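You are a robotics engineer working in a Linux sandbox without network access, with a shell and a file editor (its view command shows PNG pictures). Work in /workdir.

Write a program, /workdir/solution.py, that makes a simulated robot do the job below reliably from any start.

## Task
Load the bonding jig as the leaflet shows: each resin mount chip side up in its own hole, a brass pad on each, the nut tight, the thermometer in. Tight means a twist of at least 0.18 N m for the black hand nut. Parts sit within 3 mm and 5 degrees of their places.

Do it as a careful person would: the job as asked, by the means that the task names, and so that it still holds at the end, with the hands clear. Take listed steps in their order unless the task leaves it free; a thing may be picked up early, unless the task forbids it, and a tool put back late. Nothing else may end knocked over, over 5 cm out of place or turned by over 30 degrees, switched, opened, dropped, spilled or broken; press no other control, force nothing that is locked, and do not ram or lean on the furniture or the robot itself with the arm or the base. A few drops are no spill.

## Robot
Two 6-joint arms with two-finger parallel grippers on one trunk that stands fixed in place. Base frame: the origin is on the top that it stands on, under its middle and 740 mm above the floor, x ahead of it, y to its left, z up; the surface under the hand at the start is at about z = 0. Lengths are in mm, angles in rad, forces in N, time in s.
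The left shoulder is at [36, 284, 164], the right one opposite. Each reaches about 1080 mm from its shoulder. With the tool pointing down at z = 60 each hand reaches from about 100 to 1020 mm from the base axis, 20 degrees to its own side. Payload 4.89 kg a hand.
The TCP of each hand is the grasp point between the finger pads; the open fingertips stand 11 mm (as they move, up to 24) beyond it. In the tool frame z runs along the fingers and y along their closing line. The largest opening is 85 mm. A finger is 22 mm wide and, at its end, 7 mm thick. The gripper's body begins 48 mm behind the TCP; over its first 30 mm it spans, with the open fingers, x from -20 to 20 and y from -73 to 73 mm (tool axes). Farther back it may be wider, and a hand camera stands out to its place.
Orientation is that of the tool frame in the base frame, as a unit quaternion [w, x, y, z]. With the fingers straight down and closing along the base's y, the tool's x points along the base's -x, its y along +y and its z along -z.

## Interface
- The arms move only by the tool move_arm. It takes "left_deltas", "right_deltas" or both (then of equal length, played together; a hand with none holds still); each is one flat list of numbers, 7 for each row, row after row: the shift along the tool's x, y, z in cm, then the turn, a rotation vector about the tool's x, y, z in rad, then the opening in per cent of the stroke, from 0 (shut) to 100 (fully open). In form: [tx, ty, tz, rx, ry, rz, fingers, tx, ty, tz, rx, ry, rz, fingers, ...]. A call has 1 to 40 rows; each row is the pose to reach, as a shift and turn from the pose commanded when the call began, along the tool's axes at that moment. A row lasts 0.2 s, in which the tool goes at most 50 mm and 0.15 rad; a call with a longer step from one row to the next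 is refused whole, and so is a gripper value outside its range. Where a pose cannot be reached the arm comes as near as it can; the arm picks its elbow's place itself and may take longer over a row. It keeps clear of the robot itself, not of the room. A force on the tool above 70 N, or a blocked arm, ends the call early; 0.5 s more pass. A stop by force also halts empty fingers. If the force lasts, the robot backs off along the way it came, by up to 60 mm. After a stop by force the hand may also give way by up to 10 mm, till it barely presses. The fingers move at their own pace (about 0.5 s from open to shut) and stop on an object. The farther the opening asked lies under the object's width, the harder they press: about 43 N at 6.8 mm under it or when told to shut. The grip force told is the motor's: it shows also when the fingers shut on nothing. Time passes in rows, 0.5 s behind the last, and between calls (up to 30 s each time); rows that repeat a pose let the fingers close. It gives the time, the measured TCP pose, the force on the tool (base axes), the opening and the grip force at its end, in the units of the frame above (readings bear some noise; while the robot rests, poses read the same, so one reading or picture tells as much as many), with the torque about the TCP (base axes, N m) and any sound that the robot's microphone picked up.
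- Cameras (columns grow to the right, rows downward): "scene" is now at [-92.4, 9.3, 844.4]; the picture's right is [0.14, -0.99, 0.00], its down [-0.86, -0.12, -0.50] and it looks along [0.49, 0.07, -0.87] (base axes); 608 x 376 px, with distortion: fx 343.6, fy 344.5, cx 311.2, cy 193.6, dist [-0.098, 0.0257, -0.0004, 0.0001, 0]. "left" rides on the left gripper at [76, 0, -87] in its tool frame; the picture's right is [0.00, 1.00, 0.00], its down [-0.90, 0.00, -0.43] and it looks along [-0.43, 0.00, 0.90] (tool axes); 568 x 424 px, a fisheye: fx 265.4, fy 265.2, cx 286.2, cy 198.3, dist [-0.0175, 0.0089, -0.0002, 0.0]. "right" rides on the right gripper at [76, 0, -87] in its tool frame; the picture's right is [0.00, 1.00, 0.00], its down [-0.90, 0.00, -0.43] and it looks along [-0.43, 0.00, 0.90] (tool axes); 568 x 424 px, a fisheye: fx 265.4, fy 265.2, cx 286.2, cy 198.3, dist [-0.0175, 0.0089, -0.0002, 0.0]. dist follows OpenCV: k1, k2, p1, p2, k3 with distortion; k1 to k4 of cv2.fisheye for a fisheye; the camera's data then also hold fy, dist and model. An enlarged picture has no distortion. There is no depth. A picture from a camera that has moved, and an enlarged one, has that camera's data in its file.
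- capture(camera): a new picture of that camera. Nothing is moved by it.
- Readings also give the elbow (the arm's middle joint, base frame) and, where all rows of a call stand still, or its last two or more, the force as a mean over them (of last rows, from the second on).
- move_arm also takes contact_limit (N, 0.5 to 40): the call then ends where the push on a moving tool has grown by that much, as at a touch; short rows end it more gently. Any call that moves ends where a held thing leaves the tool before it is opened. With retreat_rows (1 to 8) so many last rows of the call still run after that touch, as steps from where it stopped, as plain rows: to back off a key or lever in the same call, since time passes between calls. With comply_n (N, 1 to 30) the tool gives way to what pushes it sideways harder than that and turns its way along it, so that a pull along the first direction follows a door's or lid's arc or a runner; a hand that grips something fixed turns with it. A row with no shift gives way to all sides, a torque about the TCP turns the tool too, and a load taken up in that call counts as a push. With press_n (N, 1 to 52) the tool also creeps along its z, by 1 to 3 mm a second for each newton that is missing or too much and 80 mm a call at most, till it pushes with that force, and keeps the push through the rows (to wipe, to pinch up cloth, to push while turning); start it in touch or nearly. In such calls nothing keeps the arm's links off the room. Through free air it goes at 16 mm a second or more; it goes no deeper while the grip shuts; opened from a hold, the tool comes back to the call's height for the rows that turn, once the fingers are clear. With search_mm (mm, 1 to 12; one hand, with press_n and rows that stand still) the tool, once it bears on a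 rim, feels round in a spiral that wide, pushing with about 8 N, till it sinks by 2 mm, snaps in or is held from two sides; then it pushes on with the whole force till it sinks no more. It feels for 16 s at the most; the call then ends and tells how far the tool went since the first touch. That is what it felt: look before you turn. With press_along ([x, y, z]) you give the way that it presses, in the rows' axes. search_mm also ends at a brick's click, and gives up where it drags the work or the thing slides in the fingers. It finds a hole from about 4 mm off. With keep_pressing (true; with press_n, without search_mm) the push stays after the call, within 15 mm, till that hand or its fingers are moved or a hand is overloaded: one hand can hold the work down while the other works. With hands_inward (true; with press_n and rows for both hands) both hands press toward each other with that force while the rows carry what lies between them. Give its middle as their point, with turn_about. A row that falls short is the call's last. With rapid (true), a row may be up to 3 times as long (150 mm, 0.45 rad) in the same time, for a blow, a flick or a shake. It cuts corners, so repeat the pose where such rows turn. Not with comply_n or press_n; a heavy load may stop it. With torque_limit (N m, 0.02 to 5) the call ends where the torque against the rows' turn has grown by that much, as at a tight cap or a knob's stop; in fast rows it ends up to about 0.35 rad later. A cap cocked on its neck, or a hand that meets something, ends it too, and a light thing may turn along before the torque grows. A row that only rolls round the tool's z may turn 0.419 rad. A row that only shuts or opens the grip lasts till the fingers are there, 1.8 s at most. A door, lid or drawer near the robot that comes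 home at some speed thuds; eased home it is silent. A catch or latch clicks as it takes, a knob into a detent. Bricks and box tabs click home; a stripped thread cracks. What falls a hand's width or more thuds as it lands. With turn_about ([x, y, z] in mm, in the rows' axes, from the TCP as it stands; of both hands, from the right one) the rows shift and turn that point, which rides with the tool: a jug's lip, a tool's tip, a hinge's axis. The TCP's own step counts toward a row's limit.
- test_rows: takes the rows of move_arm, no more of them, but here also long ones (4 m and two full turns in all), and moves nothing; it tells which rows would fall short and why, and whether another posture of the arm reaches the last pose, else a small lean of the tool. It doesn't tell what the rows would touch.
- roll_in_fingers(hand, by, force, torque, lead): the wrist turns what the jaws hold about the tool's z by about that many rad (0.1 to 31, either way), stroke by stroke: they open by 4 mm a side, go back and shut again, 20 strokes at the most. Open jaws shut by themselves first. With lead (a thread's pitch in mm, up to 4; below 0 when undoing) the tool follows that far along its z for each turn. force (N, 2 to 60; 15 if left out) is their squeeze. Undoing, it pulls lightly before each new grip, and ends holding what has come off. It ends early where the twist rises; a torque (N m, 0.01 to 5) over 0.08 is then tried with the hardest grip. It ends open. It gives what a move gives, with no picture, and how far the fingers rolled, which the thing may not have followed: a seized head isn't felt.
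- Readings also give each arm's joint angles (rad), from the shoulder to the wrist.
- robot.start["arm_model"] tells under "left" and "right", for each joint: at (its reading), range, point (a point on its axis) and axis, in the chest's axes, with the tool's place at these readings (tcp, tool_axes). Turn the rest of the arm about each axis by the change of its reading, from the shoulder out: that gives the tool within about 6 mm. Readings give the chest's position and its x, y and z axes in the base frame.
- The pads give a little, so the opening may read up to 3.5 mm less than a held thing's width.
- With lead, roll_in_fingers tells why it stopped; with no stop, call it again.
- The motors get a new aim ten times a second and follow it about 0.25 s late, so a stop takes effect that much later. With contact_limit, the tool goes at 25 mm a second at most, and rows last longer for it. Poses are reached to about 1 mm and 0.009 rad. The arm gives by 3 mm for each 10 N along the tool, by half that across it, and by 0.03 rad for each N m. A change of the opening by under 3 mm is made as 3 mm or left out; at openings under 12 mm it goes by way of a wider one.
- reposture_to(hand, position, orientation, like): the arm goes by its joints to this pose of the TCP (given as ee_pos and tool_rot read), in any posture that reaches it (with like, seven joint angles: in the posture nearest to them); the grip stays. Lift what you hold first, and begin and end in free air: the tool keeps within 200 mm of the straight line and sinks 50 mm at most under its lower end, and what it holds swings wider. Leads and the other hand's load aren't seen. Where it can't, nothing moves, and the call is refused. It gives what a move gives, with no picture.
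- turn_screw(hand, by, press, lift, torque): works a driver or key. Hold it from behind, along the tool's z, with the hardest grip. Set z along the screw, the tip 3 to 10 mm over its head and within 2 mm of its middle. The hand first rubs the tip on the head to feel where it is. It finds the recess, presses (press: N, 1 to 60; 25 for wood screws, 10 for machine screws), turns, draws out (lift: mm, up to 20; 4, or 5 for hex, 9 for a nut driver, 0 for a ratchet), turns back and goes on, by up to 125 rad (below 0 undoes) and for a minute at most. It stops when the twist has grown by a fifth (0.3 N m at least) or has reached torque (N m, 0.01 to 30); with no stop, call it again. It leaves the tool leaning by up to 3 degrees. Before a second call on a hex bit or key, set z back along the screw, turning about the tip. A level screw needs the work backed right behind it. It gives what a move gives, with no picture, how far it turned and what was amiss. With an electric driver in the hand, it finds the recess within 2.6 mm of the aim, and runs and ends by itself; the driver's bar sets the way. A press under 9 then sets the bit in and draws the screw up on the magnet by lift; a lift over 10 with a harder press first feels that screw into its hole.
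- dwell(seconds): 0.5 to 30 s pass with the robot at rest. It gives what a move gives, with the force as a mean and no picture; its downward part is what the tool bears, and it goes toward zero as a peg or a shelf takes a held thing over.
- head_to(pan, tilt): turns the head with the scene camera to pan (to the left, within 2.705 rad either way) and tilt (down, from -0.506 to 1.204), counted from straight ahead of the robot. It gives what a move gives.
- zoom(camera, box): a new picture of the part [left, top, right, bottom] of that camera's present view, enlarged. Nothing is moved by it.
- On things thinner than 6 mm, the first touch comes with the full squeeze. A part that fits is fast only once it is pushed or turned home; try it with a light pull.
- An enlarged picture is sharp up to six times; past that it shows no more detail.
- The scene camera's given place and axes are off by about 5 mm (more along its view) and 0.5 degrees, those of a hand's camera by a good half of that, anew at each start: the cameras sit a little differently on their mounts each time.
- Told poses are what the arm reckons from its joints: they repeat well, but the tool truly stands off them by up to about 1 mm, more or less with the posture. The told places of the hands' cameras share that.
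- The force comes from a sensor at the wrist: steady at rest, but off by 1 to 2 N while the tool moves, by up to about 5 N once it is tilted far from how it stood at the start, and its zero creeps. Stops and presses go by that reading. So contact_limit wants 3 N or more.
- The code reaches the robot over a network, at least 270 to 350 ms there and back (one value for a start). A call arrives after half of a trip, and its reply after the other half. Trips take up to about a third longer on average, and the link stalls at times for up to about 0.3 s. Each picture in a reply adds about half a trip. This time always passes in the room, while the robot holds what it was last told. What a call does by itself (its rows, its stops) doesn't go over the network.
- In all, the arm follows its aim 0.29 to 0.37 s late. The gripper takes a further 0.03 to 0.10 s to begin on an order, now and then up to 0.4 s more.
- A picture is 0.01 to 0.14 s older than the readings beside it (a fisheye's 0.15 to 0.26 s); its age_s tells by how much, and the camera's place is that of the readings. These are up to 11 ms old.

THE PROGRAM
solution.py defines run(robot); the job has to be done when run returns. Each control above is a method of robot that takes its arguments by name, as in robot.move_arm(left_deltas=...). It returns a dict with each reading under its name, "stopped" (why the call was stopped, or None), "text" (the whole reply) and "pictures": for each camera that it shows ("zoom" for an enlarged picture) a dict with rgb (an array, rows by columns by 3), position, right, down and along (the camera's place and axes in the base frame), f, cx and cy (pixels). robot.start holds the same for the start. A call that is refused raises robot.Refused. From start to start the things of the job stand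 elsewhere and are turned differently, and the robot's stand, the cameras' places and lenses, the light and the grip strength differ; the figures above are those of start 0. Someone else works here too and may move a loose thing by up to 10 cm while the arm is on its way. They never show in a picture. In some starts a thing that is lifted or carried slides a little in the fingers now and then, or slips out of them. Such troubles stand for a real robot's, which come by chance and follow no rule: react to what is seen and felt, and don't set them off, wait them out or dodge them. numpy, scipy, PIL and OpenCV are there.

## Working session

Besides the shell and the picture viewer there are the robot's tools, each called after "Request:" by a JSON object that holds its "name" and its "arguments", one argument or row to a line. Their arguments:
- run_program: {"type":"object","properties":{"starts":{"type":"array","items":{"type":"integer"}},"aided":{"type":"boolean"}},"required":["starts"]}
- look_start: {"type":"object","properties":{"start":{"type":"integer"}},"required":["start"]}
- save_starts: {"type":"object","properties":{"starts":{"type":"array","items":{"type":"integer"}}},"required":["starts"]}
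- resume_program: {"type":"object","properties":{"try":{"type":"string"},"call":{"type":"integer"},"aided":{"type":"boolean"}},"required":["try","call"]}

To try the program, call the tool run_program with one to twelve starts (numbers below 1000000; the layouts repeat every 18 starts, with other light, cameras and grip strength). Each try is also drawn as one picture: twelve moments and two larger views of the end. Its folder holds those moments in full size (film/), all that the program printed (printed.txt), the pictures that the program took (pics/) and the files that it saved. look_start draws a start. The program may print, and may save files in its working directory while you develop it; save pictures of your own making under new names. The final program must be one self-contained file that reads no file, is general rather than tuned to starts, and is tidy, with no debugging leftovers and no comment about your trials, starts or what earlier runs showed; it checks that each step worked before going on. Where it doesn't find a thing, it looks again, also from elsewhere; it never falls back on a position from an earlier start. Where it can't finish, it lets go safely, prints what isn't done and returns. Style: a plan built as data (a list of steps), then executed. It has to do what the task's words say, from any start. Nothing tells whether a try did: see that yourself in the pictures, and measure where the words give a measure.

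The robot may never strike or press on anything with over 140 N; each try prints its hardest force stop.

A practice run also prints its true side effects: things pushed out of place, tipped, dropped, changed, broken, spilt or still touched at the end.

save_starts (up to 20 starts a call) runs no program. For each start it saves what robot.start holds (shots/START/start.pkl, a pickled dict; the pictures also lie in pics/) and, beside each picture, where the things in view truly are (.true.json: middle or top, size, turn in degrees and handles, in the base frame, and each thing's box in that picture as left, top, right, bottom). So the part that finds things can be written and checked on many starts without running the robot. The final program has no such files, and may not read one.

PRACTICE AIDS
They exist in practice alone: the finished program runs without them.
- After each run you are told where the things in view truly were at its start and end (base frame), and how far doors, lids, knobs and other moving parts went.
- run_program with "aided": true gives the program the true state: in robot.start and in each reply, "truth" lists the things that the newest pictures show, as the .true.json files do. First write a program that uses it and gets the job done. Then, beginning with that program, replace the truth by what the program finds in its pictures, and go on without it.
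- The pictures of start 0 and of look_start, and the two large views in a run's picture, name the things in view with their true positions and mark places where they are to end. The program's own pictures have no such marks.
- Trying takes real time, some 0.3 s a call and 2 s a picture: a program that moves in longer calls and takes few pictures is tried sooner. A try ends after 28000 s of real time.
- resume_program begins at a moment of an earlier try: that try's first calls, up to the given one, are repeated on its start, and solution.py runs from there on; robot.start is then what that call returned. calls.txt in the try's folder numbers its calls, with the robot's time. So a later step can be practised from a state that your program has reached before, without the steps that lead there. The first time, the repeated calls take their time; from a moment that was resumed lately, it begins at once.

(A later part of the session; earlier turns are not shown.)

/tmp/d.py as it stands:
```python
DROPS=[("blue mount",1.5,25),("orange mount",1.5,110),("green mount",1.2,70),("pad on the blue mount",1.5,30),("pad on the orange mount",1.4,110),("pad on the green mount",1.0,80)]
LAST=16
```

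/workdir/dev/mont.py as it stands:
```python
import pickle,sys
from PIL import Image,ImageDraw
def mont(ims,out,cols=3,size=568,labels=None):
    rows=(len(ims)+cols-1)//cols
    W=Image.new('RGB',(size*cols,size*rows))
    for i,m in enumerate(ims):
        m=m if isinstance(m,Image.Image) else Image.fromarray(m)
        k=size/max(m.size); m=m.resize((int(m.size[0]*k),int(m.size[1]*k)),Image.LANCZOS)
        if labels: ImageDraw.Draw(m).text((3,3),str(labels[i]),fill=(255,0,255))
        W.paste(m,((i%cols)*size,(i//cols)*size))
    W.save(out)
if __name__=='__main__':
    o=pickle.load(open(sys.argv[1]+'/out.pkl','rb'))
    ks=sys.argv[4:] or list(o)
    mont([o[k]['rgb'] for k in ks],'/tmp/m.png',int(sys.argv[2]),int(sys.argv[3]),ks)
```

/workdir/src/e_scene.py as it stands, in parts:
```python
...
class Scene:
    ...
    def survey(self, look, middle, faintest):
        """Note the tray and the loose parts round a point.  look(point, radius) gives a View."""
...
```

Request:
{"name": "run_program", "arguments": {
  "starts": [10,15]
}}

```text
start 10: the program ran to its end; ended at 1244 s after 501 calls; force stops 0; side effects: none; picture: runs/017_start10/film.png
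truly, at the start (base frame, mm): bonding jig base middle [340.0, 20.0, 58.0], turned -90.0 degrees; white locating disc middle [417.0, 330.0, 21.0], turned 95.0 degrees; red resin mount middle [217.0, 261.0, 18.0], turned -138.0 degrees; black resin mount middle [300.0, 345.0, 18.0], turned -90.0 degrees; yellow resin mount middle [237.0, 195.0, 18.0], turned -90.0 degrees; green resin mount middle [229.0, 370.0, 18.0], turned 164.0 degrees; orange resin mount middle [281.0, 241.0, 18.0], turned 8.0 degrees; blue resin mount middle [248.0, 320.0, 18.0], turned -76.0 degrees; brass pressure pad middle [304.0, -155.0, 23.0], turned -90.0 degrees; brass pressure pad middle [316.0, -255.0, 23.0], turned 161.0 degrees; brass pressure pad middle [290.0, -324.0, 23.0], turned -17.0 degrees; brass pressure pad middle [236.0, -155.0, 23.0], turned -90.0 degrees; brass pressure pad middle [236.0, -230.0, 23.0], turned -90.0 degrees; brass pressure pad middle [215.0, -287.0, 23.0], turned 54.0 degrees; pressure plate middle [415.0, -168.0, 19.0], turned -90.0 degrees; red buffer sleeve middle [455.0, -275.0, 16.0], turned -90.0 degrees
truly, at the end (base frame, mm): bonding jig base middle [340.0, 20.0, 58.0], turned -90.0 degrees; white locating disc middle [340.0, 20.0, 34.0], turned -90.0 degrees; red resin mount middle [216.0, 259.0, 18.0], turned -139.0 degrees; black resin mount middle [300.0, 345.0, 18.0], turned -90.0 degrees; yellow resin mount middle [237.0, 195.0, 18.0], turned -90.0 degrees; green resin mount middle [236.0, 284.0, 18.0], turned 48.0 degrees; orange resin mount middle [381.0, -4.0, 37.0], turned -119.0 degrees; blue resin mount middle [298.0, -3.0, 31.0], turned -27.0 degrees; brass pressure pad middle [330.0, 171.0, 21.0], turned 143.0 degrees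; brass pressure pad middle [316.0, -255.0, 23.0], turned 161.0 degrees; brass pressure pad middle [290.0, -324.0, 23.0], turned -17.0 degrees; brass pressure pad middle [282.0, -148.0, 23.0], turned -64.0 degrees; brass pressure pad middle [253.0, -171.0, 23.0], turned 19.0 degrees; brass pressure pad middle [215.0, -287.0, 23.0], turned 54.0 degrees; pressure plate middle [415.0, -168.0, 19.0], turned -90.0 degrees; red buffer sleeve middle [455.0, -275.0, 16.0], turned -90.0 degrees
While trying to place the orange mount: it slipped out of the fingers
While trying to place the orange mount: there is no way to take hold of it
While trying to place the orange mount: there is no way to take hold of it
While trying to place the orange mount: there is no way to take hold of it
While trying to place the orange mount: there is no way to take hold of it
While trying to place the orange mount: there is no way to take hold of it
While trying to place the orange mount: there is no way to take hold of it
While trying to place the orange mount: there is no way to take hold of it
left: ['place the orange mount', 'place the green mount', 'place the yellow mount', 'place the black mount', 'place the red mount', 'place the pad on the blue mount', 'place the pad on the orange mount', 'place the pad on the green mount', 'place the pad on the yellow mount', 'place the pad on the black mount', 'place the pad on the red mount']

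start 15: the program ran to its end; ended at 1222 s after 494 calls; force stops 0; side effects: none; picture: runs/017_start15/film.png
truly, at the start (base frame, mm): bonding jig base middle [290.0, 20.0, 58.0], turned -90.0 degrees; white locating disc middle [355.0, 305.0, 21.0], turned -90.0 degrees; red resin mount middle [182.0, 277.0, 18.0], turned 104.0 degrees; black resin mount middle [237.0, 366.0, 18.0], turned 50.0 degrees; yellow resin mount middle [187.0, 195.0, 18.0], turned -90.0 degrees; green resin mount middle [250.0, 195.0, 18.0], turned -90.0 degrees; orange resin mount middle [250.0, 270.0, 18.0], turned -90.0 degrees; blue resin mount middle [180.0, 366.0, 18.0], turned -167.0 degrees; brass pressure pad middle [254.0, -155.0, 23.0], turned -90.0 degrees; brass pressure pad middle [254.0, -212.0, 23.0], turned -134.0 degrees; brass pressure pad middle [254.0, -305.0, 23.0], turned -90.0 degrees; brass pressure pad middle [186.0, -155.0, 23.0], turned -90.0 degrees; brass pressure pad middle [172.0, -246.0, 23.0], turned 23.0 degrees; brass pressure pad middle [177.0, -327.0, 23.0], turned -117.0 degrees; pressure plate middle [365.0, -168.0, 19.0], turned -90.0 degrees; red buffer sleeve middle [405.0, -275.0, 16.0], turned -90.0 degrees
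truly, at the end (base frame, mm): bonding jig base middle [290.0, 20.0, 58.0], turned -90.0 degrees; white locating disc middle [290.0, 20.0, 34.0], turned -90.0 degrees; red resin mount middle [179.0, 280.0, 18.0], turned 104.0 degrees; black resin mount middle [237.0, 366.0, 18.0], turned 50.0 degrees; yellow resin mount middle [187.0, 195.0, 18.0], turned -90.0 degrees; green resin mount middle [215.0, 247.0, 18.0], turned -49.0 degrees; orange resin mount middle [292.0, 149.0, 23.0], turned 81.0 degrees; blue resin mount middle [248.0, -4.0, 31.0], turned 146.0 degrees; brass pressure pad middle [303.0, 186.0, 21.0], turned 22.0 degrees; brass pressure pad middle [190.0, -160.0, 23.0], turned -45.0 degrees; brass pressure pad middle [254.0, -305.0, 23.0], turned -90.0 degrees; brass pressure pad middle [226.0, -151.0, 23.0], turned -76.0 degrees; brass pressure pad middle [172.0, -246.0, 23.0], turned 23.0 degrees; brass pressure pad middle [177.0, -327.0, 23.0], turned -117.0 degrees; pressure plate middle [365.0, -168.0, 19.0], turned -90.0 degrees; red buffer sleeve middle [405.0, -275.0, 16.0], turned -90.0 degrees
While trying to place the orange mount: there is no way to take hold of it
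While trying to place the orange mount: there is no way to take hold of it
While trying to place the orange mount: there is no way to take hold of it
While trying to place the orange mount: there is no way to take hold of it
While trying to place the orange mount: there is no way to take hold of it
While trying to place the orange mount: there is no way to take hold of it
While trying to place the orange mount: there is no way to take hold of it
While trying to place the orange mount: there is no way to take hold of it
left: ['place the orange mount', 'place the green mount', 'place the yellow mount', 'place the black mount', 'place the red mount', 'place the pad on the blue mount', 'place the pad on the orange mount', 'place the pad on the green mount', 'place the pad on the yellow mount', 'place the pad on the black mount', 'place the pad on the red mount']
```

```bash
cd /workdir; python dev/sum.py 017 | cut -c1-260 | grep -v again | awk '$1<330 || /^##|^low/' ; python - <<'E'
import sys; sys.path.insert(0,'dev')
from mont import mont
import glob,cv2,re
fs=[]
for run in ('runs/017_start10/','runs/017_start15/'):
    f=sorted(glob.glob(run+'dbg/*survey.jpg')); fs+=f[2:4]+f[-1:]
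mont([cv2.imread(f)[60:-110,85:-85,::-1].copy() for f in fs],'/tmp/m.png',3,560,[f[-14:] for f in fs])
E
```

```text
## 017_start10  501 1243.4 1985 finished
36 survey 10 parts; 
67 survey 18 parts; 
68 e left hand | transfer left cost 3.354 rank 0 lean 0.700 0.830 roll (2.001 41.962) (-0.185 187.628)
76 e left hand | transfer left cost 5.110 rank 0 lean 0.800 0.737 roll (-0.880 147.220) (1.103 5.781)
82 e left hand | SOUND {'heard': 'thud'}
84 e left hand | transfer left cost 2.587 rank 0 lean 0.550 0.677 roll (-0.669 44.959) (-2.837 28.529)
92 e left hand | transfer left cost 3.644 rank 0 lean 0.800 0.700 roll (-0.384 126.890) (0.166 177.563)
101 e left hand | transfer right cost 3.085 rank 0 lean 0.700 0.700 roll (-1.605 83.559) (-0.232 198.995)
107 e left hand | SOUND {'heard': 'thud'}
139 survey 10 parts; 
164 survey 18 parts; 3brass[324,160,21]/125/0.58
210 orange mount | STOPPED move_arm stopped in row 19 (right hand): the held thing left the tool; the commanded pose is now the measured one
210 orange mount | SOUND {'heard': 'thud'}
210 orange mount | TROUBLE it slipped out of the fingers [366.20,-58.30,159.70]
254 survey 16 parts; 2orange[387,-3,44]/145/0.77 3brass[323,161,30]/127/0.71
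254 orange mount | TROUBLE there is no way to take hold of it [386.20,-57.60,289.60]
296 survey 16 parts; 2orange[388,-3,42]/145/0.74 3brass[323,161,30]/127/0.67
296 orange mount | TROUBLE there is no way to take hold of it [406.20,-57.40,290.30]
lowest {'scene': 0.47, 'leaflet': 0.84, 'examine': 0.77, 'unreachable': 1, 'jig': 0.71, 'load': 0.76, 'confirm': 0.78}
## 017_start15  494 1221.9 2006 finished
38 survey 10 parts; 3brass[176,-326,8]/0/0.59
68 survey 18 parts; 3brass[176,-326,8]/0/0.59
71 e left hand | transfer left cost 6.856 rank 0 lean 0.800 1.334 roll (0.033 101.459) (-1.659 3.268)
79 e left hand | transfer left cost 4.511 rank 0 lean 0.800 0.944 roll (0.058 152.415) (-1.424 43.128)
87 e left hand | transfer left cost 3.515 rank 0 lean 0.700 0.800 roll (-0.037 80.518) (0.160 147.299)
96 e left hand | transfer right cost 3.029 rank 0 lean 0.700 0.700 roll (-1.466 39.925) (-0.260 172.938)
102 e left hand | SOUND {'heard': 'thud'}
136 survey 9 parts; 3brass[176,-326,8]/0/0.61
163 survey 17 parts; 2green[215,247,28]/180/0.86 2orange[281,151,23]/90/0.77 3brass[176,-326,8]/0/0.61
181 blue mount | transfer left cost 3.150 rank 0 lean 0.700 0.700 roll (-0.511 17.852) (-0.418 81.195)
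184 blue mount | transfer left cost 3.114 rank 0 lean 0.700 0.700 roll (-0.510 17.089) (-0.418 81.195)
191 blue mount | load [-1.71,-0.16,3.34] [-0.18,2.41,-0.41] 0.782 176 29.100
197 orange mount | TROUBLE there is no way to take hold of it [248.50,-14.10,102.50]
239 survey 16 parts; 2green[215,247,28]/180/0.86 2orange[282,152,23]/90/0.74 3brass[176,-326,8]/0/0.61 3brass[312,179,30]/126/0.49
239 orange mount | TROUBLE there is no way to take hold of it [268.40,-13.50,290.10]
281 survey 16 parts; 2green[215,247,28]/180/0.86 2orange[282,152,23]/90/0.73 3brass[176,-326,8]/0/0.61 3brass[311,179,31]/129/0.53
281 orange mount | TROUBLE there is no way to take hold of it [288.60,-13.80,289.60]
324 survey 16 parts; 2green[215,247,28]/180/0.86 2orange[282,151,23]/90/0.74 3brass[176,-326,8]/0/0.61 3brass[312,179,30]/127/0.61
324 orange mount | TROUBLE there is no way to take hold of it [308.40,-14,289.80]
lowest {'scene': 0.5, 'leaflet': 0.83, 'unreachable': 2, 'examine': 0.76, 'jig': 0.74, 'load': 0.78, 'confirm': 0.74}
```

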